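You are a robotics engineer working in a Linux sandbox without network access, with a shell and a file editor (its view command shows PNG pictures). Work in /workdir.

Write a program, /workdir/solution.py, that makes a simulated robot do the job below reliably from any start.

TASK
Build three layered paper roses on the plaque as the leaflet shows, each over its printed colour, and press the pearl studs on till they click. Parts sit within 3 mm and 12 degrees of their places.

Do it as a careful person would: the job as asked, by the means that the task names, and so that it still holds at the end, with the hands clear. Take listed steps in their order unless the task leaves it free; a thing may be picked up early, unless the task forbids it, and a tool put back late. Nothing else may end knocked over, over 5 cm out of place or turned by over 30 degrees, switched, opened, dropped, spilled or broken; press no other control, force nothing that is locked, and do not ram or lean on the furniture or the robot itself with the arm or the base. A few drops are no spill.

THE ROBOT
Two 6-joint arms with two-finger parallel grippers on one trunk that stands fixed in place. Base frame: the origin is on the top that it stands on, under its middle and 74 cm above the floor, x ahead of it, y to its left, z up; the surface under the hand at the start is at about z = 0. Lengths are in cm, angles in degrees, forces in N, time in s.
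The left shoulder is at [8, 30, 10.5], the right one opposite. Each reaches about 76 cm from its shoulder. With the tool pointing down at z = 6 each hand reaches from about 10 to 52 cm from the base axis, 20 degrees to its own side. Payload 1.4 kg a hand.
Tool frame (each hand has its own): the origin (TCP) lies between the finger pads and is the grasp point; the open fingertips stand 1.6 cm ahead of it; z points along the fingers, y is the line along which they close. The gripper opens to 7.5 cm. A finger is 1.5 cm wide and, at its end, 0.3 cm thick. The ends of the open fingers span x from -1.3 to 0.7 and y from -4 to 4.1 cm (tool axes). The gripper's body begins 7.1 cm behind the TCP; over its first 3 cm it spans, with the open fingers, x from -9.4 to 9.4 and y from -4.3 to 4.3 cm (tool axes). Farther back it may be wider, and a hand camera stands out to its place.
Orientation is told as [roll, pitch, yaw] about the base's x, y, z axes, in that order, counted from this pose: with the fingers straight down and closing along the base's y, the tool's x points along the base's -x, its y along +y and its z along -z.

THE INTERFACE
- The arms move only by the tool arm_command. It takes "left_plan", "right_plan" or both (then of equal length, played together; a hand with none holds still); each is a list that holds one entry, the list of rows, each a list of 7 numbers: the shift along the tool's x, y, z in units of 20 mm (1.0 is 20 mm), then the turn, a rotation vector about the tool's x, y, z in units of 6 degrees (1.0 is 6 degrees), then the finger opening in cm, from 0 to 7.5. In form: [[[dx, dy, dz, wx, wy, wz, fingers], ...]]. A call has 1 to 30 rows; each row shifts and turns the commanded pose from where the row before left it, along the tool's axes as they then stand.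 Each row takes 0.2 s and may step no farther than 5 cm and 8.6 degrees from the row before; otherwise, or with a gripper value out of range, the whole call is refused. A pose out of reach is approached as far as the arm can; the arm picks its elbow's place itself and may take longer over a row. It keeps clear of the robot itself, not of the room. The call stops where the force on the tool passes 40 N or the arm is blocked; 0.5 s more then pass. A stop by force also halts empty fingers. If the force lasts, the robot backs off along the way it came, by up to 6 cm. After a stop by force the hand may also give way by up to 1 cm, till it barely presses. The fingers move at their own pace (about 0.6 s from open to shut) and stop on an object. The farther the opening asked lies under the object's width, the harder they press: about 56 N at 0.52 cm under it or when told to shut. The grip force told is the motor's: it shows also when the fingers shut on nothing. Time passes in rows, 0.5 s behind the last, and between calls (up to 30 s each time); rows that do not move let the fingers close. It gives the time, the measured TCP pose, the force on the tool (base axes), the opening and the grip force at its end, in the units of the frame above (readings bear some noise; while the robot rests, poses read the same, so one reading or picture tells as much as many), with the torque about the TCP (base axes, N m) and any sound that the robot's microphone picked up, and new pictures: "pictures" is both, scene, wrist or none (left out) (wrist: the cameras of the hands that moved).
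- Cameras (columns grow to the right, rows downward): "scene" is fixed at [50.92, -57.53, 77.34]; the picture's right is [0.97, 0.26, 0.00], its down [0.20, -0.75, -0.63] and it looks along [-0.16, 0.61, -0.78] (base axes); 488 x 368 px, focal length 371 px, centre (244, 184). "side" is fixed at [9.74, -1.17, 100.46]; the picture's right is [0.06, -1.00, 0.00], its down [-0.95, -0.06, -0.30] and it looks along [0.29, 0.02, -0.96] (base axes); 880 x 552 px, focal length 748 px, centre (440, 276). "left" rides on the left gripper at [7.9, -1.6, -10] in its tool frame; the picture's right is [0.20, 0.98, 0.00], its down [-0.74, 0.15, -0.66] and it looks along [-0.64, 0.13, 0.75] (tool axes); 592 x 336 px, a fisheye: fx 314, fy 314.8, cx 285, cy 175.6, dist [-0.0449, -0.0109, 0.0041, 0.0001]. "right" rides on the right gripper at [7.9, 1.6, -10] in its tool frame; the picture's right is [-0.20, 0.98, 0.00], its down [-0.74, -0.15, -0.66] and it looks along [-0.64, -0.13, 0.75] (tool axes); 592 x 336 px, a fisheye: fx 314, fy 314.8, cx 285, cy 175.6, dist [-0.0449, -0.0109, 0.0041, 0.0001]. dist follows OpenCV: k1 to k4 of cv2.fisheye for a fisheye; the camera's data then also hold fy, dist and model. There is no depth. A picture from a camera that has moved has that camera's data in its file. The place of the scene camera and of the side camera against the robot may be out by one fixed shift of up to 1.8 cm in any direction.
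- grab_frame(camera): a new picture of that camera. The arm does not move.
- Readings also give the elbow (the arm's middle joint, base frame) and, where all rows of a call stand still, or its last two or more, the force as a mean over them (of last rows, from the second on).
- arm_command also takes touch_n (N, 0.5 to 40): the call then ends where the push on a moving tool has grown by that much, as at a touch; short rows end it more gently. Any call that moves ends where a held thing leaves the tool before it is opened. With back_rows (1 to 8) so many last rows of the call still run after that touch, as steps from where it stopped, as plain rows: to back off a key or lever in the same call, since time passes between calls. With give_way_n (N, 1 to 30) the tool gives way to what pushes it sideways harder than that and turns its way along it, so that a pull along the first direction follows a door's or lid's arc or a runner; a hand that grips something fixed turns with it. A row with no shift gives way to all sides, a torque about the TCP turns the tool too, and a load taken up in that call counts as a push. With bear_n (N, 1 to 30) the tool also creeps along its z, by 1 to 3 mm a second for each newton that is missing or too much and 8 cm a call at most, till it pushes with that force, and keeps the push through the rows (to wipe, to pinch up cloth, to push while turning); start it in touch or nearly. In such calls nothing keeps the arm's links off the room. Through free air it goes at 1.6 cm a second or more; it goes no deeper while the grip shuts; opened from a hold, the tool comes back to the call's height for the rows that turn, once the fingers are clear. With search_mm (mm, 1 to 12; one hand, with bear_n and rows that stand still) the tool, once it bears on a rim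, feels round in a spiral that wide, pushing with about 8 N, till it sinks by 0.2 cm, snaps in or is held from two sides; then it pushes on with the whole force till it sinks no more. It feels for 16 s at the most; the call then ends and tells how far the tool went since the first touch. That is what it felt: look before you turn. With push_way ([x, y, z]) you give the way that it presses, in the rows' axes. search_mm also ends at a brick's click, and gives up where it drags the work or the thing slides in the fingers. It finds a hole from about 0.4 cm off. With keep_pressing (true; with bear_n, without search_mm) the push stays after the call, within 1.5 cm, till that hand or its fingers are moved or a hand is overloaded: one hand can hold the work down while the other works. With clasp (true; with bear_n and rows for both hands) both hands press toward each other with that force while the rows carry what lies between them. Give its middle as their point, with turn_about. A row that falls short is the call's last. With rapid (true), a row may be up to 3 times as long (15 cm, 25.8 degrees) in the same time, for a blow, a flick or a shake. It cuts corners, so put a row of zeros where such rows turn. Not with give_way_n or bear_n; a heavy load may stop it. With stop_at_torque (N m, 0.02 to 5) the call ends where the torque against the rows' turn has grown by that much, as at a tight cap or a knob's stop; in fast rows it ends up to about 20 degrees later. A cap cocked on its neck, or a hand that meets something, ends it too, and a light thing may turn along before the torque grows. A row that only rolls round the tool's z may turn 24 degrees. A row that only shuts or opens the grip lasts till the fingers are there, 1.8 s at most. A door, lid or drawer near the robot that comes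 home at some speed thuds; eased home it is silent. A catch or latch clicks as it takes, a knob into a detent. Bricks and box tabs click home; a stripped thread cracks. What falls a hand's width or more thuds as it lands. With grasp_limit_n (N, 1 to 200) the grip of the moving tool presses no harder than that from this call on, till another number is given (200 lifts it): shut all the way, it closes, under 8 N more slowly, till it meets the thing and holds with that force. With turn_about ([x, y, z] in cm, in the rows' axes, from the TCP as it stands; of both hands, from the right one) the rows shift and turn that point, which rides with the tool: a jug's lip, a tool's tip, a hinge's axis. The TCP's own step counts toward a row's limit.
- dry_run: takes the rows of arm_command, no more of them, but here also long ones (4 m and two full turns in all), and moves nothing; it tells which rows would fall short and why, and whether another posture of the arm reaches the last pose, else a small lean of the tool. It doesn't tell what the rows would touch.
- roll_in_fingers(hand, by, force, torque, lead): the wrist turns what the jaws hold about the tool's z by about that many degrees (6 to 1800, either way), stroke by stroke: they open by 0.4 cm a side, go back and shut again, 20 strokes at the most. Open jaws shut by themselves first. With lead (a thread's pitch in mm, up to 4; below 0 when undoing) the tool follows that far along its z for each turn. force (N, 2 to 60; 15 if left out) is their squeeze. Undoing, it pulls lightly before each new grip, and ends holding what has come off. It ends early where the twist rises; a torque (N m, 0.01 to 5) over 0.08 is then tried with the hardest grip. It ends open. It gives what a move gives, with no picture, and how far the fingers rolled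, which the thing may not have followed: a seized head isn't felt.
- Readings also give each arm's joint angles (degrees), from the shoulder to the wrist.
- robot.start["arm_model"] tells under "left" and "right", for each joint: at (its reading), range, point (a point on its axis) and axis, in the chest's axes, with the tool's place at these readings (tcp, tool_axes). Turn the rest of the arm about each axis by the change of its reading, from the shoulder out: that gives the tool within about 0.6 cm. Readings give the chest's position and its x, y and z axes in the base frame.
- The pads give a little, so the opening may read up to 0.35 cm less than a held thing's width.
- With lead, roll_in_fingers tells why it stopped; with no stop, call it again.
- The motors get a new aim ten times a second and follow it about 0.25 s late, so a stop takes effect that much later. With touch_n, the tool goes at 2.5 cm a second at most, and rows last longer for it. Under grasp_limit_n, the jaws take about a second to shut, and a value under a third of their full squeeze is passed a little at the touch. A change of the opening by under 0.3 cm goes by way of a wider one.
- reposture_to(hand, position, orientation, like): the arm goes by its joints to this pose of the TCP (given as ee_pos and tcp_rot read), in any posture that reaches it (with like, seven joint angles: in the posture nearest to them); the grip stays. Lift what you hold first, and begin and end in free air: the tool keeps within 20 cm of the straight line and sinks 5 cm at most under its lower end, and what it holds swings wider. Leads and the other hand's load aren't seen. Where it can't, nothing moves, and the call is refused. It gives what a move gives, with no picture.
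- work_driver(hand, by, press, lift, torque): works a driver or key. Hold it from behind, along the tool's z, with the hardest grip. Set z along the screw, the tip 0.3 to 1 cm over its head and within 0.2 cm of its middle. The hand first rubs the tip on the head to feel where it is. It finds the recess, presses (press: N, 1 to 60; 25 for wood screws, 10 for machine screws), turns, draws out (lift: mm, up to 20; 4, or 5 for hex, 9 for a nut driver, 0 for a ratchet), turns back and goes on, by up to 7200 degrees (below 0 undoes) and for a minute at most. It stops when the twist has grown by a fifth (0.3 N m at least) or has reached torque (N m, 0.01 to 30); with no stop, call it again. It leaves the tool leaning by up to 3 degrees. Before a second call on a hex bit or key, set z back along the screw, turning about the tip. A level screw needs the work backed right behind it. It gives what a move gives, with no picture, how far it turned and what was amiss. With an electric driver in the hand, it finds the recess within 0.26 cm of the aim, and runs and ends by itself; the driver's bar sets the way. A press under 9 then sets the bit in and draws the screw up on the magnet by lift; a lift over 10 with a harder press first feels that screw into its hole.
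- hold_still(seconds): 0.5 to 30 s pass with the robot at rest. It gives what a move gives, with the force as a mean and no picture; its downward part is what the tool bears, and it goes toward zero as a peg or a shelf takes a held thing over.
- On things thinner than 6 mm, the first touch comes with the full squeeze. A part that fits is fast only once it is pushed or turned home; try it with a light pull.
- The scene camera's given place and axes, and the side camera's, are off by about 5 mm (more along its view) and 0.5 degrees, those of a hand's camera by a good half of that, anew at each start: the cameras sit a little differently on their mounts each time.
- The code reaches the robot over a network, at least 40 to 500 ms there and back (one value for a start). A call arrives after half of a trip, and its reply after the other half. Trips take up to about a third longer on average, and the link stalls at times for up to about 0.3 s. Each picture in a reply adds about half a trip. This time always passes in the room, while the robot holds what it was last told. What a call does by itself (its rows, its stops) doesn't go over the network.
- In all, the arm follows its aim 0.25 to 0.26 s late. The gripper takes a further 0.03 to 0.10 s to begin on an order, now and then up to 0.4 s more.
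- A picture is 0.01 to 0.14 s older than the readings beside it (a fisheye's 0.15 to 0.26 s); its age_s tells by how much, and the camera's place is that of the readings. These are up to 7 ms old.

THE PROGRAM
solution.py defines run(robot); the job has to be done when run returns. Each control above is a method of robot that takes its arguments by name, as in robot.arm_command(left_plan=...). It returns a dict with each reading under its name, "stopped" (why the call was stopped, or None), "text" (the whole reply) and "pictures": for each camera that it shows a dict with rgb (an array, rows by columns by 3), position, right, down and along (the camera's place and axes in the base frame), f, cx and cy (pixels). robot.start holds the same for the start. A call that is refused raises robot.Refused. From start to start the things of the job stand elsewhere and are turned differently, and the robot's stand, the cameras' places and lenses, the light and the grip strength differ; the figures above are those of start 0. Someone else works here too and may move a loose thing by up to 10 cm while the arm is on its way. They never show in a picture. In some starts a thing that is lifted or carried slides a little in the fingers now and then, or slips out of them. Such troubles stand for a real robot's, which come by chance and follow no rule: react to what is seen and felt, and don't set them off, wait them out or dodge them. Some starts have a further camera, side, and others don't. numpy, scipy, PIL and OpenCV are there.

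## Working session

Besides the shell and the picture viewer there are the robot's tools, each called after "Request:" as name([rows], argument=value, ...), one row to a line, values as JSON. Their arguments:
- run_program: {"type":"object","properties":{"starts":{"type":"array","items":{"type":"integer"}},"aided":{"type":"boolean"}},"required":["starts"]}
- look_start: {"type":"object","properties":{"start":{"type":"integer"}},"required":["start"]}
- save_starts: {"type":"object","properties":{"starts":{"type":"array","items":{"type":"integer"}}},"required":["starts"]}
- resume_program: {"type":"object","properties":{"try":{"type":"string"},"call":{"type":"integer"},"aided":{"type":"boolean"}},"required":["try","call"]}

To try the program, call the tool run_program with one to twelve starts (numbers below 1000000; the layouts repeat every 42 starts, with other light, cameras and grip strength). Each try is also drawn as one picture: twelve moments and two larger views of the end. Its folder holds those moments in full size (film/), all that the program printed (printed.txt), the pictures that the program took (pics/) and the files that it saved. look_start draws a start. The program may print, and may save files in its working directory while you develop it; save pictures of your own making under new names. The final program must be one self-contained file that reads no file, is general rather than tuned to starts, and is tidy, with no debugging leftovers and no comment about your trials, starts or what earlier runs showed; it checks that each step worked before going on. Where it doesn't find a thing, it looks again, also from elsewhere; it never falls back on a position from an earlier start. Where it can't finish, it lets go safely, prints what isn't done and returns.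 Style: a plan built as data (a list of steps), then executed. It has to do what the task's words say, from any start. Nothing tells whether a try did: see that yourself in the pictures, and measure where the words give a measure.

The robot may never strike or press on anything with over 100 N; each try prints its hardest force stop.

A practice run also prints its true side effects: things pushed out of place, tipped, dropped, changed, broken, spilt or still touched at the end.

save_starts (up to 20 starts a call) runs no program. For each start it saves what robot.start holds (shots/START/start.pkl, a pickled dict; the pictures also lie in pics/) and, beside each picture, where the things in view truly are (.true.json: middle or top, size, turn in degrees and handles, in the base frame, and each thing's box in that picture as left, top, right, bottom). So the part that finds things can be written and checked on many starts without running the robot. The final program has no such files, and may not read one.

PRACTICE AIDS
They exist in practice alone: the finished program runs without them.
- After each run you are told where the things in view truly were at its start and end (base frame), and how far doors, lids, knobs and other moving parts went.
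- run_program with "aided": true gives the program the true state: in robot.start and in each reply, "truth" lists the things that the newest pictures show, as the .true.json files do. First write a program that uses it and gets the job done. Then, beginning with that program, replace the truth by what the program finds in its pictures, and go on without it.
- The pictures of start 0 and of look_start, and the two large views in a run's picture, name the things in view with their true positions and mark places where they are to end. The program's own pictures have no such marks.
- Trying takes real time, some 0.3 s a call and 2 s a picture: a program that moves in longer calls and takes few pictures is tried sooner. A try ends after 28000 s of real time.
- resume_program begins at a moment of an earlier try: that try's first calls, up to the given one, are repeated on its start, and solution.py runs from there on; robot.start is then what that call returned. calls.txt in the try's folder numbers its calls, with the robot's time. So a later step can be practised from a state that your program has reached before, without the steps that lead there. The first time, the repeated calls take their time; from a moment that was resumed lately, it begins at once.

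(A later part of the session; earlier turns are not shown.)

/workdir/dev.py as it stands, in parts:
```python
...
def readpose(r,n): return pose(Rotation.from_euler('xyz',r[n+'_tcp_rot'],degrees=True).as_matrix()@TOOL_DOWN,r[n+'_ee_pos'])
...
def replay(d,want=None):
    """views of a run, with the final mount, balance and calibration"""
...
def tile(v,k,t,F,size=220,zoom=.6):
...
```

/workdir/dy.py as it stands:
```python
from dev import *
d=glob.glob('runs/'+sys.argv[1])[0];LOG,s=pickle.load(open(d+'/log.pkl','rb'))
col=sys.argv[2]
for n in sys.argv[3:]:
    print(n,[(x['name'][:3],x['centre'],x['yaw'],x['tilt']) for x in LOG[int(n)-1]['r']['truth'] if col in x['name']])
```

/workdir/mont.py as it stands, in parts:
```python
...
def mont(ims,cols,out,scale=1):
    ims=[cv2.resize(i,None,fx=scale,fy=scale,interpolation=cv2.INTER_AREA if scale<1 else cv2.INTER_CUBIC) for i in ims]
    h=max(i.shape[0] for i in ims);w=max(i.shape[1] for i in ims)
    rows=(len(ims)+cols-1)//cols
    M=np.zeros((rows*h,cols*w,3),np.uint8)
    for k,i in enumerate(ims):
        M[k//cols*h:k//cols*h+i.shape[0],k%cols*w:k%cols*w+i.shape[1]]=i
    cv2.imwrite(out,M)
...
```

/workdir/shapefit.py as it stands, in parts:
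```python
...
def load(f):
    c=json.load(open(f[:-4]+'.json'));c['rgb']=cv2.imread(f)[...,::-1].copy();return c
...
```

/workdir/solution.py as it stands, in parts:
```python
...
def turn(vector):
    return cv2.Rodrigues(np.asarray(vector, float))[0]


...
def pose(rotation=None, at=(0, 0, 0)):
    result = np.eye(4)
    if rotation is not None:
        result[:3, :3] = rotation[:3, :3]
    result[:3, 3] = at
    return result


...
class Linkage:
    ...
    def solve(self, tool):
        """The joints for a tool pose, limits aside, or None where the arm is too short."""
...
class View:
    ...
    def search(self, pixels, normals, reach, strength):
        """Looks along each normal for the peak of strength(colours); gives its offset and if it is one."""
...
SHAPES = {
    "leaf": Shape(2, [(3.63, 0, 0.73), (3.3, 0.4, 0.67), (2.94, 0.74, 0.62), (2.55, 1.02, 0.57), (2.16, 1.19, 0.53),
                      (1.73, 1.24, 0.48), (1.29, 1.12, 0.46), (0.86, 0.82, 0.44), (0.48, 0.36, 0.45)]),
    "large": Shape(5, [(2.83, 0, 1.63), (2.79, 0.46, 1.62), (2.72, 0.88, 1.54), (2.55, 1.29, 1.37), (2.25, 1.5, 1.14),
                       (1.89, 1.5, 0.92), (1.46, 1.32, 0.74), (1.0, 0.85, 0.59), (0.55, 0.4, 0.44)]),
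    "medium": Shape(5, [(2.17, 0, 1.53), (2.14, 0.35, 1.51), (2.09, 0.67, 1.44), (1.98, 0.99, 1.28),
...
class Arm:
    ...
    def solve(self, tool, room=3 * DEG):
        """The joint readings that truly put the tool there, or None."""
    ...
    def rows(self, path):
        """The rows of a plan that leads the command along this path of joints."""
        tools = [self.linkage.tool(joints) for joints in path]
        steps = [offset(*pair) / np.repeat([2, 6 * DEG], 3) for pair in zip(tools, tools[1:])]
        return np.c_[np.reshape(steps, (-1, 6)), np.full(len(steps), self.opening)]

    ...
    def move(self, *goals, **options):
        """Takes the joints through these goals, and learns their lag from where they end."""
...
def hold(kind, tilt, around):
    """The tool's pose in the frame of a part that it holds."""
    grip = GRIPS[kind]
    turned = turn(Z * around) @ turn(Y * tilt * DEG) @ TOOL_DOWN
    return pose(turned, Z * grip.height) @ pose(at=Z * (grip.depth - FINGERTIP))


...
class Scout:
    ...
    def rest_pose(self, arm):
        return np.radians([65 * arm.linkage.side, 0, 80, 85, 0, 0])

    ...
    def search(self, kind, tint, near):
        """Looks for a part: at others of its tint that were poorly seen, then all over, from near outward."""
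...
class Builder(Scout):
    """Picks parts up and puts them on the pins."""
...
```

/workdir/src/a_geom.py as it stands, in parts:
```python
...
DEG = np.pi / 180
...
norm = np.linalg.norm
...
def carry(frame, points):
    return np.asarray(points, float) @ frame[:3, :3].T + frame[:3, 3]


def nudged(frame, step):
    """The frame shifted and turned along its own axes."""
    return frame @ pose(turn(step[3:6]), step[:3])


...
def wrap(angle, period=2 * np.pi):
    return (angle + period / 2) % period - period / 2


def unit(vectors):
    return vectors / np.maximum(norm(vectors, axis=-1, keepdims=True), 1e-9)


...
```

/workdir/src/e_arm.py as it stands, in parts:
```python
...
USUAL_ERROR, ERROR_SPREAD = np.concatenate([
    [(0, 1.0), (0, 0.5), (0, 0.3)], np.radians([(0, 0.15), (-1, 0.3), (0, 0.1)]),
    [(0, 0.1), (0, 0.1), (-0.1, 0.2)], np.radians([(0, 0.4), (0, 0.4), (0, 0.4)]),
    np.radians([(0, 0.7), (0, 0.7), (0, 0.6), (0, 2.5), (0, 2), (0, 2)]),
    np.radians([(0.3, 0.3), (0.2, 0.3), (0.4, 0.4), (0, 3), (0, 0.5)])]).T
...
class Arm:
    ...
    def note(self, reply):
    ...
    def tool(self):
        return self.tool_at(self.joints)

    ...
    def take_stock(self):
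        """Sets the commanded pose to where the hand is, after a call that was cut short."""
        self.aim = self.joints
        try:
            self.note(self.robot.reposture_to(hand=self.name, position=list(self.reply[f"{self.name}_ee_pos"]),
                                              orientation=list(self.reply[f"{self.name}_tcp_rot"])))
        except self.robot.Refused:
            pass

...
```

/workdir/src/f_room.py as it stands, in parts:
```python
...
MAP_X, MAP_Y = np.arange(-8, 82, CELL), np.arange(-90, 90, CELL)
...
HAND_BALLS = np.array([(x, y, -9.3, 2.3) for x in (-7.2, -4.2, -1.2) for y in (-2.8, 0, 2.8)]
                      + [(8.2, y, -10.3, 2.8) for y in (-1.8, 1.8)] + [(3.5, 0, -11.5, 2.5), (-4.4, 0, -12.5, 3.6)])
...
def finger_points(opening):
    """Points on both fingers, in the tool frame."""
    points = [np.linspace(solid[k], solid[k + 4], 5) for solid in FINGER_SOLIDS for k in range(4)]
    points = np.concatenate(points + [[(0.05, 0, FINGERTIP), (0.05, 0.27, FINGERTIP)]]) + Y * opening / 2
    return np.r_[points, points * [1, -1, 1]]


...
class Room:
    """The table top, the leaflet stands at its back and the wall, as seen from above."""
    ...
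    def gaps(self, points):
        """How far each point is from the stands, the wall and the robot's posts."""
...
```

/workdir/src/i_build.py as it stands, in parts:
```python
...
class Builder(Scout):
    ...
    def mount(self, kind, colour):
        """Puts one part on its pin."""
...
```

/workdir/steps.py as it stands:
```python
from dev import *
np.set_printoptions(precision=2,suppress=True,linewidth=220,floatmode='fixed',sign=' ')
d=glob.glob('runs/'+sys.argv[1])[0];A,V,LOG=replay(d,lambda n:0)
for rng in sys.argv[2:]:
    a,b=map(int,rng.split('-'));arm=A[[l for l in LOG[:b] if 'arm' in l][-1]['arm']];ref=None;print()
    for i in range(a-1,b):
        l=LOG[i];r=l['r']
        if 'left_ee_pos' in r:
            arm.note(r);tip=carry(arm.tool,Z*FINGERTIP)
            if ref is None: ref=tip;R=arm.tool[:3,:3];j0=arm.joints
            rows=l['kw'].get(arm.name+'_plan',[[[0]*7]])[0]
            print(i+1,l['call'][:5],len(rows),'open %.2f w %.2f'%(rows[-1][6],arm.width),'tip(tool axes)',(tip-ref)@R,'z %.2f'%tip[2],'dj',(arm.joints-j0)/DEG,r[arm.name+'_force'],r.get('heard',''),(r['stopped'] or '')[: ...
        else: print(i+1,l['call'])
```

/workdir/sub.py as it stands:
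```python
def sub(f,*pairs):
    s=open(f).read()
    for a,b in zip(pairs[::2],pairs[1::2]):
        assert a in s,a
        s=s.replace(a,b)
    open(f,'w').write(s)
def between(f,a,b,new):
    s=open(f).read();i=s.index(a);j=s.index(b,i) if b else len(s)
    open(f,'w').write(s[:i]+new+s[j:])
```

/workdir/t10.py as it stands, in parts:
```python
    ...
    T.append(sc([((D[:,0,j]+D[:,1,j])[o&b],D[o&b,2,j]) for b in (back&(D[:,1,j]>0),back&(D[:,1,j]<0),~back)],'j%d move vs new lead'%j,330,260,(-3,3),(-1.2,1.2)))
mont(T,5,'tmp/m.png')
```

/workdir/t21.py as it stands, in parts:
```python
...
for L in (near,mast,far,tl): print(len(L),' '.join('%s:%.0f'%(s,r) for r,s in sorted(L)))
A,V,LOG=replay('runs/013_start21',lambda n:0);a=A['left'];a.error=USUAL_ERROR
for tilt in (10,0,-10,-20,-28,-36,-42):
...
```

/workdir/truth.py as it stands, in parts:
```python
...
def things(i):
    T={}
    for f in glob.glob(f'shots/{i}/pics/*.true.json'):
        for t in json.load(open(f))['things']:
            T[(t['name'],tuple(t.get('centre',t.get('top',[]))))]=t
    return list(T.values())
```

```bash
cd /workdir && cat > t22.py <<'E'
from dev import *
import collections
np.set_printoptions(precision=1)
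A,V,LOG=replay('runs/013_start21',lambda n:0);a=A['left'];a.error=0*USUAL_ERROR;L=a.linkage
out=pickle.load(open('runs/021_start0/bound.pkl','rb'))
print(collections.Counter((o[0],o[4] and o[4][1]) for o in out))
room=Room.__new__(Room);room.foot=55;room.wall=74;room.beside_stand=np.full(len(MAP_Y),30.);room.bases=[x.linkage.base for x in A.values()]
D=[]
for mast,op,rs,J,m in out:
    if m and m[0]>0:
        k=m[0];f=np.clip(1-(m[2]-.3)/(rs[k-1]-rs[k]),0,1)*0+.5;j=J[k-1]+f*(J[k]-J[k-1]);r=(rs[k-1]+rs[k])/2
        T=L.tool(j);P=carry(T,HAND_BALLS[:,:3]);D.append((mast,op,r,j,T,min((room.gaps(P)-HAND_BALLS[:,3]).min(),room.gaps(carry(T,finger_points(op))).min()+1.5),m[2]))
pickle.dump(D,open('tmp/D.pkl','wb'))
for mast in (0,1):
    E=[d for d in D if d[0]==mast];print(mast,len(E),np.percentile([d[5] for d in E],[0,5,25,50,75,95,100]),np.percentile([d[6] for d in E],[0,5,25,50,75,95,100]))
    post=np.zeros(2) if mast else L.base
    # boundary radius by angle between tool x and the direction to the post, and by lean away from the post
    X_=np.array([[abs(wrap(np.arctan2(d[4][1,1],d[4][0,1])+np.pi/2-np.arctan2(*(post-d[4][:2,3])[::-1])))/DEG,np.arcsin(d[4][:2,2]@unit(post-d[4][:2,3]))/DEG,d[4][2,3],d[2]] for d in E])
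    for lo in range(0,180,30):
        print(lo,[ '%.1f-%.1f'%(x.min(),x.max()) if len(x:=X_[(X_[:,0]>=lo)&(X_[:,0]<lo+30)&(X_[:,1]>=l)&(X_[:,1]<l+12),3]) else '-' for l in (-18,-6,6,18,30)])
E
python t22.py
```

```text
Counter({(0, "the arm would meet the robot's body"): 299, (1, "the arm would meet the robot's body"): 287, (1, None): 7, (1, 'the arm would meet the other arm'): 6, (0, None): 1})
0 272 [-5.5 -2.8  0.4  1.8  3.8  6.4  8.3] [0.3 0.3 0.4 0.6 0.8 0.9 1.6]
0 ['8.0-19.2', '7.4-16.4', '8.0-15.2', '7.4-12.8', '8.6-12.8']
30 ['9.8-17.0', '9.8-15.8', '8.0-14.6', '7.4-12.2', '-']
60 ['12.2-17.6', '9.8-16.4', '10.4-15.2', '-', '-']
90 ['12.2-18.2', '11.0-17.0', '11.6-14.6', '-', '-']
120 ['-', '-', '-', '-', '-']
150 ['-', '-', '-', '-', '-']
1 233 [-4.6 -3.5 -1.2  0.6  2.2  3.3  6.7] [0.3 0.3 0.4 0.6 0.7 0.9 1.9]
0 ['5.6-23.0', '5.0-11.0', '5.0-8.6', '5.6-6.8', '5.0-5.6']
30 ['5.6-10.4', '6.2-11.6', '6.8-8.6', '5.0-23.0', '-']
60 ['7.4-12.2', '6.8-10.4', '7.4-23.0', '-', '-']
90 ['7.4-12.8', '7.4-23.0', '7.4-10.4', '-', '-']
120 ['9.8-17.6', '8.6-14.6', '6.8-12.8', '7.4-9.2', '-']
150 ['11.0-23.0', '10.4-23.0', '9.8-11.6', '6.2-19.2', '-']
```

```bash
cd /workdir && cat > t23.py <<'E'
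from dev import *
np.set_printoptions(precision=1)
D=[d for d in pickle.load(open('tmp/D.pkl','rb')) if d[2]<20]
M=np.array([d[0] for d in D]);T=np.array([d[4] for d in D]);op=np.array([d[1] for d in D]);rr=np.array([d[2] for d in D])
base=np.array([6,30.])
for m in (0,1):
  be=np.arctan2(*(T[:,:2,3]-(0 if m else base)).T[::-1])/DEG
  for z in (1.5,2.5,4,9):
    print(m,z,['%.1f-%.1f'%tuple(np.percentile(x,[10,90])) if len(x:=rr[(M==m)&(abs(T[:,2,3]-z)<.2)&(abs(be)>=l)&(abs(be)<l+20)]) else '-' for l in range(0,100,20)])
def cap(P,c,z0,z1): return np.hypot(norm(P[...,:2]-c,axis=-1),P[...,2]-np.clip(P[...,2],z0,z1))
def model(x,parts=False):
    B=x[:NB*4].reshape(NB,4);P=np.einsum('nij,bj->nbi',T[:,:3,:3],B[:,:3]*[1,0,1])+T[:,None,:3,3];y=x[NB*4:]
    w=B[:,1]+np.r_[1,1,np.zeros(NB-2)]*y[8]*op[:,None]/2
    P=np.concatenate([P+s*w[...,None]*T[:,None,:3,1] for s in(1,-1)],1);R=np.r_[B[:,3],B[:,3]]
    box=norm(np.maximum(abs(P-[*base,0])-abs(y[:3]),0),axis=-1)
    d0=np.minimum(box,cap(P,base,0,10)-y[3]);d1=np.minimum(cap(P,0,0,100)-y[4],np.hypot(np.maximum(norm(P[...,:2],axis=-1)-y[5],0),np.maximum(P[...,2]-y[6],0)))
    return (np.where(M[:,None],d1,d0)-R).min(1)
NB=6;rng=np.random.default_rng(0);best=None
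x0=np.r_[0,0,0,2, -1,.5,-4,3, -7,1,-9,3.5, 8,1,-10,3.5, 0,0,-10,5, -4,0,-15,5, 4,10,2,4,2.4,4.7,4,0,1]
for it in range(12):
    s=x0+rng.normal(0,.7,len(x0))*(it>0);f=least_squares(lambda x:np.r_[model(x),(x-x0)*.15],s,loss='soft_l1',f_scale=.3,max_nfev=60)
    if best is None or f.cost<best.cost: best=f
r=model(best.x);print(best.x[:NB*4].reshape(NB,4),best.x[NB*4:]);print([np.percentile(r[M==m],[1,5,25,50,75,95,99]) for m in (0,1)])
E
python t23.py
```

```text
0 1.5 ['9.3-14.8', '11.0-17.6', '12.0-17.1', '10.1-16.9', '17.7-18.1']
0 2.5 ['8.1-13.9', '11.8-19.2', '10.5-16.6', '11.8-19.2', '14.8-16.8']
0 4 ['9.9-16.0', '9.7-15.0', '10.5-17.5', '14.5-18.3', '15.8-15.8']
0 9 ['9.2-13.3', '9.0-12.0', '8.4-12.4', '10.4-14.7', '9.7-12.8']
1 1.5 ['6.2-13.4', '7.5-16.9', '8.1-17.2', '-', '-']
1 2.5 ['6.0-16.8', '7.0-16.6', '8.6-11.0', '-', '-']
1 4 ['6.3-14.8', '6.2-15.7', '8.4-12.1', '9.8-9.8', '-']
1 9 ['6.5-12.8', '5.9-13.7', '7.0-13.2', '13.4-13.4', '-']
[[  2.7   2.3   0.1   0. ]
 [  0.3   5.7  -3.5   0. ]
 [-10.9   3.9  -3.4   0. ]
 [ 12.2   0.3  -6.3   0. ]
 [ -0.5  -1.1  -9.1   0. ]
 [ -7.   -0.5 -12.8   0. ]] [ 9.8 10.6 10.7  2.8  0.4 11.9 11.8  0.   0.6]
[array([-0., -0., -0., -0., -0., -0.,  0.]), array([-0., -0., -0., -0., -0., -0.,  0.])]
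```

```bash
cd /workdir && python - <<'E'
from sub import *
sub('t23.py',"box=norm(np.maximum(abs(P-[*base,0])-abs(y[:3]),0),axis=-1)","q=abs(P-[*base,0])-abs(y[:3]);box=norm(np.maximum(q,0),axis=-1)+np.minimum(q.max(-1),0)",
"R=np.r_[B[:,3],B[:,3]]","R=np.r_[B[:,3],B[:,3]].clip(1)","range(12)","range(25)")
E
python t23.py | tail -8; python - <<'E'
from dev import *
D=[d for d in pickle.load(open('tmp/D.pkl','rb')) if d[2]<20 and d[0]==0]
im=np.full((700,1400,3),255,np.uint8)
for d in D:
    T=d[4];p=T[:2,3]-[6,30];ln=np.arcsin(T[:2,2]@unit(-p))/DEG;c={1.5:(0,0,255),2.5:(0,140,255),4:(0,180,0),9:(255,0,0)}[round(T[2,3]*2)/2]
    cv2.circle(im,(int(350-p[1]*17),int(600-p[0]*17)),3,c,-1)
    cv2.putText(im,'%d'%ln,(int(1050+d[3][5]/DEG*2.8),int(900-d[2]*42)),0,.35,c)
cv2.imwrite('tmp/m.png',im)
E
```

```text
1 9 ['6.5-12.8', '5.9-13.7', '7.0-13.2', '13.4-13.4', '-']
[[ -0.7   3.2  -0.7   4.8]
 [ -0.1   5.6  -5.6   3.6]
 [ -9.4   6.4  -7.8   2.9]
 [ 10.    1.6  -9.1   3.1]
 [ -5.1  -2.5  -6.6   6.8]
 [ -4.3  -0.  -14.8   5.4]] [ 1.   8.2  4.7  3.6 -1.8  1.9  5.9 -0.  -0. ]
[array([-2.9, -1.9, -0.3,  0. ,  0.3,  0.8,  1.9]), array([-1.3, -0.7, -0.3, -0. ,  0.3,  0.9,  1.7])]
```

View /workdir/tmp/m.png

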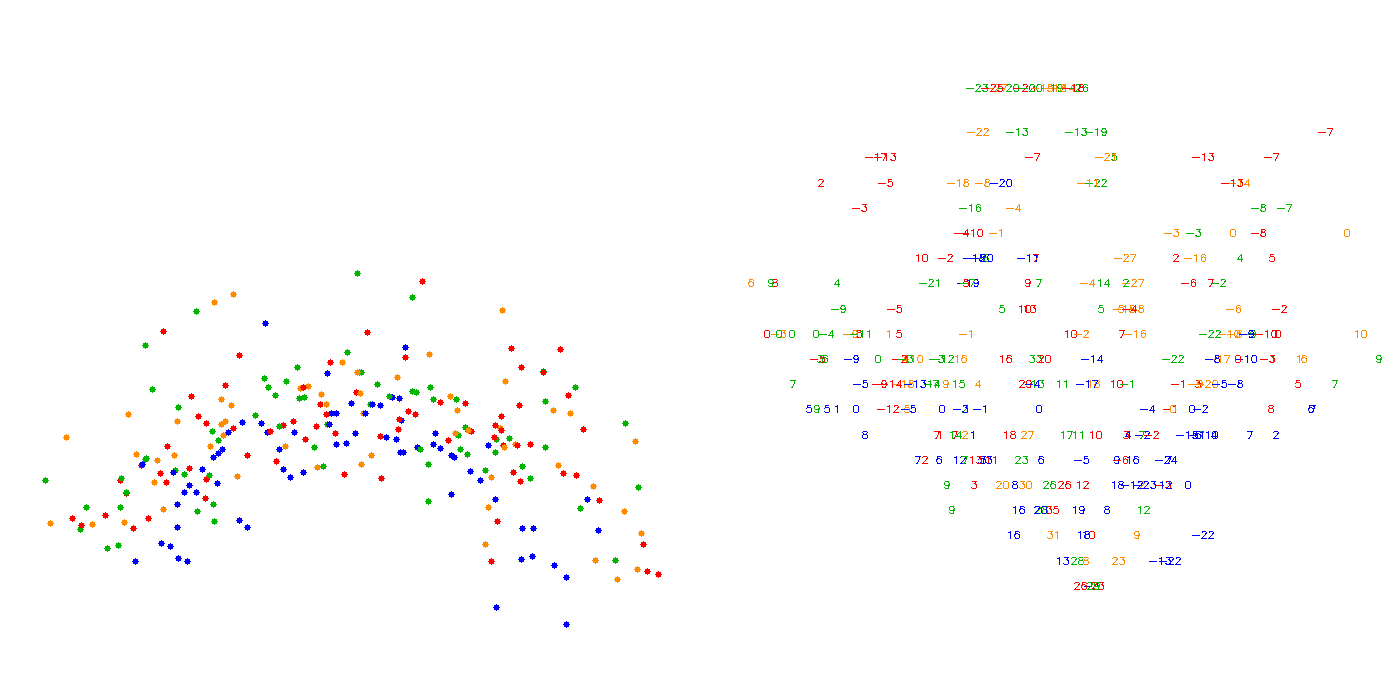

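```bash
cd /workdir && cat > e21.py <<'E'

import re,pickle,sys,os
def run(robot):
    here=os.getcwd();os.chdir('/workdir');sys.path.insert(0,'/workdir');from truth import things
    TH=[(i,t) for i in range(40) for t in things(i)];os.chdir(here)
    B=np.array([[-.7,3.2,-.7,4.8],[-.1,5.6,-5.6,3.6],[-9.4,6.4,-7.8,2.9],[10,1.6,-9.1,3.1],[-5.1,2.5,-6.6,6.8],[-4.3,0,-14.8,5.4]]);B=np.r_[B,B*[1,-1,1,1]]
    def model(T,base):
        P=carry(T,B[:,:3]);q=abs(P-[*base,0])-[1,8.2,4.7];r=norm(P[:,:2],axis=1)
        return (np.minimum.reduce([norm(np.maximum(q,0),axis=1)+np.minimum(q.max(1),0),np.hypot(norm(P[:,:2]-base,axis=1),np.maximum(P[:,2]-10,0))-3.6,r+1.8,np.hypot(np.maximum(r-1.9,0),np.maximum(P[:,2]-5.9,0))])-B[:,3]).min()
    b=Builder(robot);out=[]
    for arm in b.arms: arm.move(np.radians([0, 5, 70, 85, 0, 0]), b.rest_pose(arm))
    for arm in b.arms:
      L=arm.linkage;arm.move(np.radians([0, 5, 80, 80, 0, 0]))
      for i,t in TH:
        k=[k for k in SHAPES if k in t['name'] and 'block' not in t['name']]
        if not k: continue
        k=k[0];p=np.array(t['centre'][:2]);mast=norm(p)<11.5
        if not(mast or norm(p-L.base)<13.2): continue
        F=pose(turn(Z*t['yaw']*DEG),[*p,0]);C=[]
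        for tilt in (0,10,-10,22,32,-20,-28):
            for ar in range(0,360,20):
                sk=abs(wrap(ar,180)) if k=='leaf' else 0
                if sk>60: continue
                j=arm.solve(F@hold(k,tilt,ar*DEG))
                if j is not None: C.append((model(L.tool(j),L.base),tilt,sk,j))
        C.sort(key=lambda c:-c[0]);seen=set();res=[]
        for m0,tilt,sk,j in C:
            if (tilt,sk) in seen or len(seen)>(9 if k=='leaf' else 4): continue
            seen.add((tilt,sk));T=L.tool(j);d=np.r_[unit(p if mast else p-np.clip(p,L.base-[1,8],L.base+[1,8])),0];ms=np.arange(-3,3.1,.3)
            J=[L.solve(pose(at=-d*s)@T) for s in ms];J=[x for x in J if x is not None]
            path=[arm.aim,*np.linspace(arm.aim,J[0],4)[1:-1],*J]
            tx=robot.dry_run(**{arm.name+'_plan':[arm.rows(path).tolist()]})['text'];m=re.search(r'\(row (\d+): ',tx)
            mg=-3+.3*(int(m[1])-4) if m else 3;res.append((mg,tilt,sk,j[5]/DEG,m0));out.append((mast,arm.name,j,mg,d))
        res.sort(reverse=True);print(i,k[:2],arm.name[0],p,' '.join('%.1f(t%d k%d s%d m%.1f)'%r for r in res[:3]))
      arm.move(b.rest_pose(arm))
    pickle.dump(out,open('bound.pkl','wb'))
E
cat src/*.py e21.py > solution.py
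```

```text
(no output)
```

Request:
run_program(starts=[0], aided=true)

```text
start 0: the program ran to its end; ended at 85 s after 216 calls; force stops 0; side effects: none; picture: runs/022_start0/film.png
truly, at the start (base frame, cm): rose plaque middle [37.6, 10.8, 2.0], turned -14.0 degrees; paper leaf pair middle [28.2, 27.6, 0.8], turned 4.0 degrees; large pink petal layer middle [37.7, 39.2, 1.2], turned -80.0 degrees; medium pink petal layer middle [49.9, -27.3, 1.2], turned -95.0 degrees; small pink petal layer middle [43.6, -2.5, 0.6], turned 124.0 degrees; paper leaf pair middle [37.5, 28.3, 0.8], turned 4.0 degrees; large yellow petal layer middle [46.0, 35.0, 1.2], turned 167.0 degrees; medium yellow petal layer middle [40.7, -22.7, 1.2], turned -125.0 degrees; small yellow petal layer middle [50.2, -4.2, 0.6], turned 95.0 degrees; paper leaf pair middle [46.9, 28.9, 0.8], turned 4.0 degrees; large purple petal layer middle [20.2, 35.1, 1.0], turned 148.0 degrees; medium purple petal layer middle [14.8, -0.6, 0.8], turned -128.0 degrees; small purple petal layer middle [57.9, -23.3, 0.6], turned 126.0 degrees; pearl stud middle [17.2, 11.0, 0.7], turned 103.0 degrees; pearl stud middle [40.4, -33.4, 0.7], turned 51.0 degrees; pearl stud middle [44.3, -34.3, 0.7], turned 125.0 degrees
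truly, at the end (base frame, cm): rose plaque middle [37.6, 10.8, 2.0], turned -14.0 degrees; paper leaf pair middle [28.2, 27.6, 0.8], turned 4.0 degrees; large pink petal layer middle [37.7, 39.2, 1.2], turned -80.0 degrees; medium pink petal layer middle [49.9, -27.3, 1.2], turned -95.0 degrees; small pink petal layer middle [43.6, -2.5, 0.6], turned 124.0 degrees; paper leaf pair middle [37.5, 28.3, 0.8], turned 4.0 degrees; large yellow petal layer middle [46.0, 35.0, 1.2], turned 167.0 degrees; medium yellow petal layer middle [40.7, -22.7, 1.2], turned -125.0 degrees; small yellow petal layer middle [50.2, -4.2, 0.6], turned 95.0 degrees; paper leaf pair middle [46.9, 28.9, 0.8], turned 4.0 degrees; large purple petal layer middle [20.2, 35.1, 1.0], turned 148.0 degrees; medium purple petal layer middle [14.8, -0.6, 0.8], turned -128.0 degrees; small purple petal layer middle [57.9, -23.3, 0.6], turned 126.0 degrees; pearl stud middle [17.2, 11.0, 0.7], turned 103.0 degrees; pearl stud middle [40.4, -33.4, 0.7], turned 51.0 degrees; pearl stud middle [44.3, -34.3, 0.7], turned 125.0 degrees
.0(t10 k0 s74 m2.5)
9 le l [14.  34.8] 1.2(t32 k40 s5 m1.1) 0.3(t32 k20 s12 m0.1) 0.0(t32 k60 s-1 m1.2)
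12 me l [ 6.4 -9.3] 3.0(t32 k0 s61 m3.7) 3.0(t22 k0 s48 m4.6) 3.0(t0 k0 s2 m3.0)
15 le l [ 9.4 -1.1] 3.0(t32 k60 s68 m4.0) 3.0(t32 k40 s50 m4.9) 3.0(t32 k20 s34 m3.9)
17 la l [17.9 32.2] 3.0(t32 k0 s3 m3.8) 3.0(t22 k0 s24 m2.5) 2.4(t10 k0 s-32 m2.0)
21 la l [17.5 24.6] 3.0(t32 k0 s2 m4.3) 3.0(t22 k0 s23 m2.8) 2.1(t10 k0 s-34 m2.6)
23 me l [10.5 -1.8] 3.0(t32 k0 s53 m5.5) 3.0(t22 k0 s78 m4.1) 3.0(t10 k0 s30 m3.2)
31 me l [ 7.6 -7.1] 3.0(t32 k0 s47 m4.3) 3.0(t10 k0 s7 m3.3) 3.0(t0 k0 s8 m3.1)
35 le l [13.1 36.9] 1.2(t32 k60 s1 m0.6) 0.3(t32 k40 s9 m-0.7) 0.3(t10 k60 s-32 m-0.1)
36 la l [15.7 28.9] 3.0(t22 k0 s21 m0.5) 1.5(t32 k0 s2 m1.9) 1.5(t10 k0 s27 m-0.0)
37 la l [17.8 32.6] 3.0(t10 k0 s32 m1.8) 2.7(t32 k0 s-3 m3.7) 2.1(t0 k0 s38 m1.6)
1 sm r [ 12.  -19.1] 3.0(t32 k0 s-11 m3.0) 3.0(t22 k0 s-24 m2.2) 2.7(t10 k0 s-30 m1.8)
4 le r [ 15.2 -23. ] 3.0(t32 k60 s-1 m3.1) 3.0(t32 k40 s-9 m2.8) 3.0(t32 k20 s-17 m2.7)
6 sm r [ 8.8 -0.7] 3.0(t32 k0 s-65 m3.9) 3.0(t22 k0 s-72 m2.3) 2.4(t0 k0 s-105 m1.7)
8 me r [ 8.8 -5.1] 3.0(t32 k0 s-91 m4.9) 3.0(t22 k0 s-58 m3.5) 3.0(t-28 k0 s64 m1.8)
10 me r [ 13.5 -38.3] 2.1(t32 k0 s9 m2.7) -0.6(t22 k0 s21 m1.5) -2.4(t10 k0 s26 m0.4)
10 sm r [ 14.6 -21.7] 3.0(t32 k0 s-9 m3.4) 3.0(t22 k0 s-21 m2.0) 1.5(t10 k0 s-39 m1.3)
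12 me r [ 6.4 -9.3] 3.0(t32 k0 s-56 m3.6) 3.0(t22 k0 s-64 m3.4) 3.0(t10 k0 s-73 m3.2)
13 sm r [  9.4 -42.2] 3.0(t32 k0 s4 m2.1) 0.9(t22 k0 s5 m1.6) 0.9(t10 k0 s32 m-0.0)
13 sm r [ 13.  -20.3] 3.0(t32 k0 s-12 m3.2) 3.0(t22 k0 s-25 m2.3) 2.4(t10 k0 s-31 m1.7)
13 st r [ 16.4 -31.9] 2.1(t10 k0 s-31 m0.8) 1.5(t32 k0 s2 m2.5) -0.9(t22 k0 s22 m1.1)
15 le r [ 9.4 -1.1] 3.0(t32 k60 s-45 m4.0) 3.0(t32 k40 s-62 m4.9) 3.0(t32 k20 s-82 m3.8)
16 me r [ 13.  -22.1] 3.0(t32 k0 s-9 m2.1) 3.0(t22 k0 s-21 m1.1) 2.1(t10 k0 s-26 m0.1)
21 me r [ 12.9 -21.9] 3.0(t32 k0 s-12 m2.2) 2.7(t22 k0 s-24 m0.9) 1.2(t10 k0 s-31 m0.7)
22 st r [ 12.7 -20.9] 3.0(t32 k0 s-9 m2.5) 3.0(t22 k0 s-21 m1.6) 2.7(t10 k0 s-27 m0.5)
23 me r [10.5 -1.8] 3.0(t32 k0 s-55 m5.5) 3.0(t22 k0 s-45 m4.0) 3.0(t10 k0 s-109 m3.3)
26 sm r [ 15.7 -27.4] 1.2(t32 k0 s0 m2.3) 0.0(t10 k0 s-34 m-0.2) -1.2(t0 k0 s-42 m-1.0)
28 sm r [ 10.7 -41. ] 2.7(t32 k0 s7 m1.8) 0.9(t10 k0 s37 m0.3) 0.6(t0 k0 s44 m0.0)
31 me r [ 7.6 -7.1] 3.0(t32 k0 s-67 m4.3) 3.0(t22 k0 s-75 m3.6) 3.0(t-28 k0 s63 m2.2)
36 sm r [ 13.1 -25.5] 2.4(t22 k0 s-16 m-0.7) 0.9(t10 k0 s-21 m-1.5) -0.6(t0 k0 s-26 m-1.2)
```

```bash
cd /workdir && cat > t24.py <<'E'
from dev import *
d=glob.glob('runs/'+sys.argv[1])[0];a,b=map(int,sys.argv[2].split('-'));A,V,LOG=replay(d,lambda n:a<=n<=b);T=[]
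for v in V:
    F=[f for f in v.log.get('fits',[]) if f[0]==sys.argv[3]]
    if not F: continue
    k,t,G=min(F[::-1],key=lambda f:norm(f[2][:3,3]));im=tile(v,k,t,G,280,.9);cv2.putText(im,str(v.n),(3,14),0,.5,(0,0,255));T.append(im)
    print(v.n,(v.frame@G)[:3,3],(v.arm.mount@G)[:3,3])
mont(T,6,'tmp/m.png')
E
rm tmp/m.png; python t24.py 020_start6 793-818 stud; python dy.py 020_start6 stud 795 804 805 807 | cut -c1-200; python steps.py 020_start6 796-807
```

```text
794 [43.483 -3.442 -0.026] [-0.041 -0.435  8.043]
797 [43.568 -3.429 -0.054] [-0.133 -0.03   3.413]
805 [43.992 -3.337  0.275] [-0.133  0.011  2.119]
807 [43.624 -3.333  6.256] [-0.001 -0.016  2.672]
810 [35.626 -1.623  5.697] [-0.007  0.017  2.675]
817 [33.684 -3.143  4.643] [0.102 0.02  2.475]
795 [('pea', [34.3, 12.7, 4.2], -89.0, 0), ('pea', [36.6, 4.9, 4.2], -109.0, 0), ('pea', [43.9, -3.3, 0.7], -100.0, 0)]
804 [('pea', [34.3, 12.7, 4.2], -89.0, 0), ('pea', [36.6, 4.9, 4.2], -109.0, 0), ('pea', [44.0, -3.1, 0.8], -100.0, 0)]
805 [('pea', [34.3, 12.7, 4.2], -89.0, 0), ('pea', [36.6, 4.9, 4.2], -109.0, 0), ('pea', [44.0, -3.1, 0.8], -100.0, 0)]
807 [('pea', [34.3, 12.7, 4.2], -89.0, 0), ('pea', [36.6, 4.9, 4.2], -109.0, 0), ('pea', [43.7, -3.2, 7.3], -99.0, 5)]

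796 arm_c 5 open 2.90 w 2.94 tip(tool axes) [ 0.00  0.00  0.00] z 1.76 dj [ 0.00  0.00  0.00  0.00  0.00  0.00] [-3.1, -0.4, 0.8]  
797 grab_frame
798 arm_c 4 open 2.90 w 2.94 tip(tool axes) [-0.42  0.22  0.48] z 1.28 dj [ 0.00  0.39  0.22 -1.33 -0.57  0.01] [0.4, 0.9, 2.3]  
799 arm_c 3 open 2.90 w 2.94 tip(tool axes) [ 0.08 -0.31  1.63] z 0.13 dj [-0.02  1.55  0.96 -0.84 -0.34  0.04] [-2.5, -1.0, 1.9]  
800 arm_c 3 open 2.90 w 2.94 tip(tool axes) [-0.14 -0.17  1.47] z 0.29 dj [-0.15  1.51  0.60 -1.02 -0.25  0.06] [0.6, 2.3, -1.8]  
801 arm_c 3 open 2.90 w 2.94 tip(tool axes) [-0.20 -0.10  1.37] z 0.39 dj [-0.18  1.50  0.38 -1.01 -0.20 -0.01] [3.0, 1.5, -1.6]  
802 arm_c 3 open 2.90 w 2.94 tip(tool axes) [-0.10 -0.04  1.32] z 0.44 dj [-0.15  1.38  0.54 -1.07  0.08 -0.04] [2.7, 1.5, -2.5]  
803 arm_c 3 open 2.90 w 2.94 tip(tool axes) [-0.11 -0.03  1.29] z 0.47 dj [-0.18  1.28  0.65 -1.16  0.14 -0.01] [3.7, 3.1, -1.8]  
804 arm_c 8 open 0.00 w 1.25 tip(tool axes) [-0.37  0.19  0.97] z 0.79 dj [-0.25  1.32 -0.26 -1.07  0.14  0.05] [7.4, 5.0, 0.7]  
805 grab_frame
806 arm_c 7 open 0.00 w 1.25 tip(tool axes) [-0.12  0.02 -5.57] z 7.33 dj [-0.27 -5.69 -2.55  3.32  0.32  0.13] [8.1, 6.1, 2.1]  
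807 grab_frame
```

View /workdir/tmp/m.png

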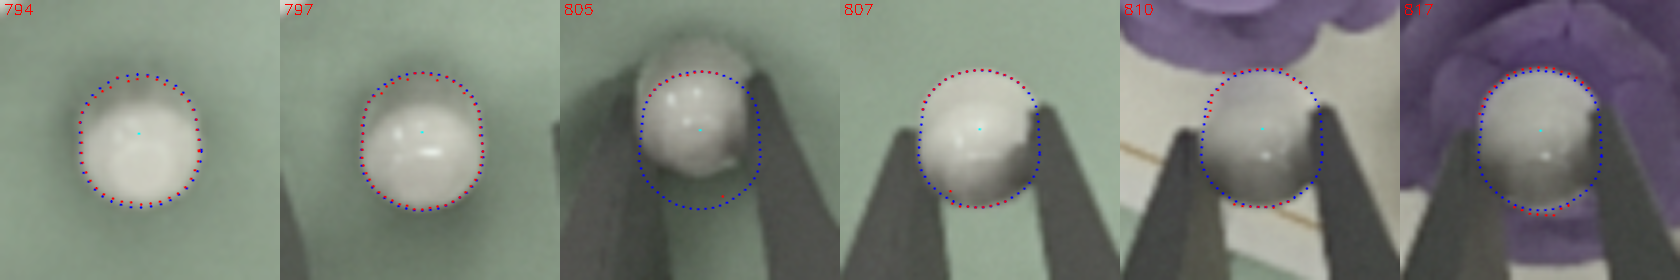

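```bash
cd /workdir && cat > slides.py <<'E'
import re,sys,glob
for r in sys.argv[1:]:
 for d in sorted(glob.glob('runs/'+r)):
  last=None;out=[]
  for l in open(d+'/trace.txt'):
    if 'MOUNT' in l: m=''.join(w[:2] for w in l.split()[2:])
    if 'choose' in l: last=None
    if ' held [' in l:
        h=[float(x) for x in l.split('[')[1].split(']')[0].split()]
        if last and max(abs(a-b) for a,b in zip(h,last))>.1: out.append('%s%s(%.2f %.2f %.2f)'%(m,l.split()[0],*[a-b for a,b in zip(h,last)]))
        last=h
  print(d[5:],' '.join(out))
E
python slides.py '020_*' '019_*'; sed -n '/MOUNT small yellow/,/search/p' runs/020_start20/trace.txt | grep -v dry_run| cut -c1-150 | head -24; python dy.py 020_start20 "small yellow" 670 671 673 674 675 677 689 693 694 | cut -c1-200;  python dy.py 020_start20 "small pink" 477 479 480 | cut -c1-200; python dy.py 020_start36 "medium yellow" 382 383 384 385 386
```

```text
020_start1 lepi#78(0.00 0.00 0.22) stpi#424(0.04 0.02 -0.11) stye#472(0.04 0.02 -0.11)
020_start15 leye#137(0.05 -0.05 -0.12) leye#146(-0.01 -0.01 -0.10) leye#156(-0.02 0.05 0.30) laye#234(0.28 0.11 0.06)
020_start20 lepu#156(0.11 -0.01 -0.08)
020_start3 
020_start33 
020_start36 
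020_start6 stye#781(0.11 0.01 -0.21) stpu#807(0.13 -0.03 0.55)
020_start9 
019_start0 lapi#236(0.06 -0.02 -0.14) laye#275(-0.03 -0.01 -0.13)
019_start21 
019_start4 stpi#593(-0.09 0.01 0.25) stpi#596(-0.02 -0.03 -0.12) stpi#614(0.10 0.01 -0.21)
#644 MOUNT small yellow
#645   choose left cost 1.2 tilt 0 spin -55 direct 1 [ 45.10   1.88   0.00] lean 0
#650   choose left cost 1.4 tilt 0 spin -58 direct 1 [45.37  1.57 -0.00] lean 1
#661     held [-0.29 -0.02  1.91] lean 2 z 0.25 0.95 3.07
#663     held [-0.29 -0.02  1.91] lean 5 z 5.66 0.92 3.07
#666     held [-0.29 -0.02  1.91] lean 1 z 5.19 0.62 3.07
#666       tip [-1.05 -2.04 -1.05] sd [ 0.08  0.02  0.05] true [-0.97  2.07  1.10] [9.0, -8.5, 2.4]
#672   over [-52  49  50  77  -5  81]
#673     held [-0.29 -0.02  1.91] lean 1 z 3.64 0.18 2.94
#673       tip [ 0.42  0.28  0.40] sd [ 0.03  0.01  0.02] true [ 0.09 -0.56 -0.10] [5.6, -6.1, 1.8]
#677     held [-0.29 -0.02  1.91] lean 3 z 5.06 0.38 2.94
#677       tip [ 0.34  0.38 -0.94] sd [ 0.03  0.01  0.02] true [ 0.23 -0.54  1.20] [7.8, -10.3, 2.2]
#681     held [-0.29 -0.02  1.91] lean 3 z 4.93 0.4 2.94
#681       tip [-0.11  0.19 -0.89] sd [ 0.04  0.01  0.02] true [ 0.30 -0.10  1.20] [-2.2, 2.7, -2.9]
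#689     held [-0.29 -0.02  1.91] lean 3 z 5.06 0.44 2.94
#689       tip [-0.10  0.06 -0.98] sd [ 0.04  0.01  0.02] true [ 0.22 -0.04  1.30] [2.0, -2.3, 0.1]
#693       arm_command ['stopped in row 4 (left hand): the held thing left the tool; the commanded pose is now the measured one']
#694   !! move the left arm stopped: stopped in row 4 (left hand): the held thing left the tool; the commanded pose is now the measured one
#697   !! watch_load it slipped out of the fingers
#697   search small yellow [15.99 -2.20  0.00]
670 [('sma', [32.0, -9.6, 4.9], -125.0, 27)]
671 [('sma', [32.6, -10.4, 5.4], -124.0, 28)]
673 [('sma', [32.2, -9.9, 4.6], -124.0, 29)]
674 [('sma', [32.2, -9.9, 4.8], -124.0, 29)]
675 [('sma', [32.2, -9.9, 5.0], -124.0, 29)]
677 [('sma', [32.3, -10.0, 5.9], -124.0, 30)]
689 [('sma', [32.7, -9.7, 6.0], -124.0, 31)]
693 [('sma', [33.7, -9.1, 3.9], -145.0, 17)]
694 [('sma', [33.7, -9.1, 3.9], -145.0, 17)]
477 [('sma', [28.3, -15.4, 18.7], -66.0, 45)]
479 [('sma', [28.9, -8.5, 2.5], 15.0, 33)]
480 [('sma', [28.9, -8.5, 2.5], 15.0, 33)]
382 [('med', [30.3, 7.3, 5.2], -27.0, 24)]
383 [('med', [30.3, 7.4, 5.0], -27.0, 23)]
384 [('med', [30.3, 7.4, 5.0], -27.0, 23)]
385 [('med', [29.3, 6.9, 4.4], -3.0, 49)]
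386 [('med', [28.6, 3.4, 2.7], 144.0, 42)]
```

```bash
cd /workdir && cat > jl.py <<'E'
from dev import *
np.set_printoptions(precision=1,suppress=True,linewidth=220,floatmode='fixed',sign=' ')
d=glob.glob('runs/'+sys.argv[1])[0];A,V,LOG=replay(d,lambda n:0);s=pickle.load(open(d+'/log.pkl','rb'))[1]
C={n:readpose(s,n) for n in A};want=lambda n:any((int(a.split('-')[0])<=n<=int(a.split('-')[-1])) for a in sys.argv[2:]);J={n:np.zeros(6) for n in A};Q=dict(J)
for i,l in enumerate(LOG):
    r=l['r']
    for n,a in A.items():
        if l['call']=='reposture_to' and l['kw']['hand']==n: C[n]=readpose(r,n)
        if l['call']=='arm_command' and n+'_plan' in l['kw']:
            for row in l['kw'][n+'_plan'][0]: C[n]=nudged(C[n],np.array(row[:6])*np.repeat([2,6*DEG],3))
            a.note(r);q=a.linkage.solve(C[n])
            if q is None: continue
            if want(i+1): print(i+1,len(l['kw'][n+'_plan'][0]),'tip',carry(a.tool,Z*1.6),'dcmd',(q-Q[n])/DEG,'dj',(a.joints-J[n])/DEG,'lead',(q-a.joints)/DEG)
            J[n],Q[n]=a.joints,q
E
python jl.py 020_start20 662-672; echo; python jl.py 020_start36 372-385; grep "^#37[0-9]\|^#38[0-2]" runs/020_start36/trace.txt | cut -c1-150; python dy.py 020_start36 "medium yellow" 376 377 378 379 380 381; python jl.py 020_start6 796-804
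```

```text
662 7 tip [ 45.1   1.8   6.0] dcmd [-0.6 -3.8 -6.0  7.1  0.4  0.7] dj [-0.0 -3.5 -6.0  5.8 -0.1 -0.1] lead [-0.1 -0.8 -4.0  3.9  1.0  0.3]
665 19 tip [33.1 -7.4  5.5] dcmd [ -7.9  -4.3  10.3   1.1  -4.4 136.5] dj [ -7.8  -3.8   8.5   2.2  -2.7 135.9] lead [-0.2 -1.3 -2.3  2.9 -0.8  0.9]
667 4 tip [31.0 -9.0  5.2] dcmd [-3.0  4.2 -2.3  0.3  1.8  3.5] dj [-3.3  0.2  0.1 -0.1  0.1  3.5] lead [ 0.2  2.7 -4.7  3.3  0.9  0.9]
668 4 tip [ 32.4 -10.1   4.9] dcmd [ 0.8  0.5 -0.5 -5.8  0.2  0.3] dj [ 0.4  0.6 -0.6 -3.3  0.1  0.3] lead [ 0.6  2.6 -4.6  0.7  1.0  0.8]
669 4 tip [31.5 -9.2  3.8] dcmd [ 0.1 -2.3  5.6  2.2  0.1 -1.6] dj [-0.0 -0.3  3.3 -0.1 -0.4 -0.1] lead [ 0.7  0.6 -2.2  3.0  1.4 -0.7]
670 4 tip [31.7 -9.1  4.4] dcmd [ 0.2 -2.5 -0.5 -0.5  0.0 -0.1] dj [ 0.3 -1.0  0.6 -0.1  0.1 -0.0] lead [ 0.7 -0.9 -3.2  2.6  1.3 -0.8]
671 3 tip [32.4 -9.8  4.9] dcmd [ 0.1 -0.4 -0.4 -3.7  0.0  0.4] dj [ 0.1 -0.6 -0.2 -2.1  0.1  0.1] lead [ 0.7 -0.7 -3.4  0.9  1.3 -0.5]
672 3 tip [31.8 -9.5  4.0] dcmd [-0.6  0.6  3.2 -0.8 -1.2  0.4] dj [-0.2  0.2  1.9 -0.4 -0.3 -0.0] lead [ 0.2 -0.3 -2.1  0.6  0.5 -0.1]

372 3 tip [ 30.7   7.6   5.2] dcmd [ 0.0  0.0 -0.0 -1.3  0.0 -0.0] dj [ 0.0  0.0 -0.1  0.0  0.1 -0.0] lead [ 0.1 -1.5 -1.5  0.2  1.0 -0.1]
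373 3 tip [ 30.8   7.7   5.2] dcmd [ 0.0 -0.0  0.0 -0.9 -1.3 -0.0] dj [-0.1 -0.0  0.0 -0.3 -0.1  0.1] lead [ 0.2 -1.5 -1.6 -0.4 -0.1 -0.2]
374 3 tip [ 30.8   7.7   5.2] dcmd [ 0.0  0.0 -0.0  1.2  0.9  0.0] dj [-0.0 -0.0  0.1 -0.0  0.1  0.0] lead [ 0.2 -1.4 -1.6  0.9  0.7 -0.2]
375 3 tip [ 30.8   7.6   5.2] dcmd [ 0.0 -0.0  0.0  0.4  0.4 -0.0] dj [-0.0 -0.0  0.0  0.0  0.1 -0.1] lead [ 0.2 -1.4 -1.6  1.2  1.0 -0.1]
376 3 tip [ 30.7   7.7   5.2] dcmd [ 0.0  0.0  0.0  0.1  0.1 -0.0] dj [ 0.1  0.0 -0.0 -0.0  0.0  0.0] lead [ 0.1 -1.4 -1.6  1.3  1.1 -0.2]
377 3 tip [ 30.8   7.7   5.2] dcmd [ 0.0  0.0  0.0  0.1 -1.2 -0.0] dj [-0.0  0.0 -0.1  0.1 -0.1  0.0] lead [ 0.2 -1.4 -1.6  1.4  0.0 -0.2]
378 3 tip [ 30.8   7.6   5.2] dcmd [ 0.0  0.0 -0.0  0.1  0.4 -0.0] dj [-0.0 -0.0 -0.0  0.0 -0.0 -0.1] lead [ 0.2 -1.4 -1.6  1.4  0.4 -0.1]
380 3 tip [ 30.8   7.7   5.1] dcmd [ 0.0  3.3  0.0 -0.0  0.0 -0.0] dj [ 0.1  0.3 -0.1  0.1  0.0  0.0] lead [ 0.1  1.6 -1.4  1.3  0.4 -0.2]
381 3 tip [ 30.7   7.6   4.7] dcmd [ 0.0  0.5 -0.0  0.0  0.0  0.0] dj [ 0.0  0.5  0.0  0.0 -0.0 -0.0] lead [ 0.1  1.7 -1.4  1.3  0.4 -0.1]
383 4 tip [ 30.8   7.6   4.6] dcmd [ 0.0  0.7  0.0 -1.4 -0.3 -0.0] dj [-0.1  0.3 -0.1 -0.1  0.0  0.1] lead [ 0.2  2.1 -1.3  0.0  0.1 -0.2]
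384 3 tip [ 30.7   7.6   4.5] dcmd [ 0.0  0.5  0.0  0.1  1.1  0.0] dj [ 0.1 -0.1  0.3 -0.2  0.1 -0.1] lead [ 0.1  2.8 -1.6  0.3  1.1 -0.1]
385 3 tip [ 30.7   7.4   3.4] dcmd [-0.0  0.5 -0.0 -0.4 -1.1  0.0] dj [-0.1  1.5 -0.0  0.0 -0.1  0.1] lead [ 0.2  1.8 -1.6 -0.1  0.1 -0.2]
#370     held [ 0.38  0.03  2.20] lean 1 z 4.47 0.47 4.27
#370       tip [-0.12  0.02 -0.39] sd [ 0.02  0.01  0.01] true [ 0.19  0.16  0.65] [4.4, 5.4, 0.1]
#371       arm_command ['stops so far: 2, the hardest at 40 N']
#372       arm_command ['stops so far: 2, the hardest at 40 N']
#373       arm_command ['stops so far: 2, the hardest at 40 N']
#374       arm_command ['stops so far: 2, the hardest at 40 N']
#375       arm_command ['stops so far: 2, the hardest at 40 N']
#376       arm_command ['stops so far: 2, the hardest at 40 N']
#377       arm_command ['stops so far: 2, the hardest at 40 N']
#378       arm_command ['stops so far: 2, the hardest at 40 N']
#379     held [ 0.38  0.03  2.20] lean 1 z 4.58 0.48 4.27
#379       tip [-0.05 -0.09 -0.50] sd [ 0.02  0.01  0.01] true [ 0.05  0.21  0.75] [2.4, 5.3, -1.0]
#380       arm_command ['stops so far: 2, the hardest at 40 N']
#381       arm_command ['stops so far: 2, the hardest at 40 N']
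#382     held [ 0.38  0.03  2.20] lean 1 z 4.09 0.46 4.27
#382       tip [-0.02 -0.05 -0.13] sd [ 0.01  0.01  0.01] true [ 0.10  0.12  0.35] [-3.9, -2.8, 1.0]
376 [('med', [30.3, 7.4, 5.6], -27.0, 24)]
377 [('med', [30.3, 7.4, 5.6], -27.0, 24)]
378 [('med', [30.3, 7.4, 5.6], -27.0, 24)]
379 [('med', [30.3, 7.4, 5.6], -27.0, 24)]
380 [('med', [30.3, 7.4, 5.6], -27.0, 24)]
381 [('med', [30.3, 7.3, 5.2], -27.0, 24)]
796 5 tip [43.4 -3.4  1.8] dcmd [-0.1  6.2 -1.4 -3.6 -0.4  1.9] dj [ 0.0  6.0 -0.1 -1.8 -0.4  0.5] lead [-0.5  1.7 -1.6 -0.2 -0.9  0.8]
798 4 tip [43.9 -3.3  1.3] dcmd [ 0.0  1.0  1.0 -1.4 -0.5 -0.3] dj [ 0.0  0.4  0.2 -1.3 -0.6  0.0] lead [-0.5  2.3 -0.8 -0.2 -0.9  0.5]
799 3 tip [43.3 -3.6  0.1] dcmd [ 0.0  0.3  2.0  1.7  1.5  0.0] dj [-0.0  1.2  0.7  0.5  0.2  0.0] lead [-0.4  1.4  0.4  1.0  0.4  0.5]
800 3 tip [43.5 -3.6  0.3] dcmd [-0.0 -3.1 -1.7 -2.0  0.4 -0.3] dj [-0.1 -0.0 -0.4 -0.2  0.1  0.0] lead [-0.3 -1.6 -0.9 -0.9  0.7  0.2]
801 3 tip [43.6 -3.5  0.4] dcmd [-0.0 -0.4 -0.1 -0.0  0.4 -0.3] dj [-0.0 -0.0 -0.2  0.0  0.1 -0.1] lead [-0.3 -2.1 -0.8 -0.9  1.1  0.0]
802 3 tip [43.5 -3.4  0.4] dcmd [-0.0 -0.1 -0.1  0.6  0.2 -0.1] dj [ 0.0 -0.1  0.2 -0.1  0.3 -0.0] lead [-0.3 -2.1 -1.1 -0.3  1.0 -0.1]
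803 3 tip [43.5 -3.4  0.5] dcmd [-0.0 -0.1 -0.0  0.2 -0.3  0.2] dj [-0.0 -0.1  0.1 -0.1  0.1  0.0] lead [-0.3 -2.1 -1.2 -0.0  0.6  0.1]
804 8 tip [43.9 -3.3  0.8] dcmd [ 0.0  0.0  0.0  0.0  0.0  0.0] dj [-0.1  0.0 -0.9  0.1 -0.0  0.1] lead [-0.2 -2.1 -0.3 -0.1  0.6  0.0]
```

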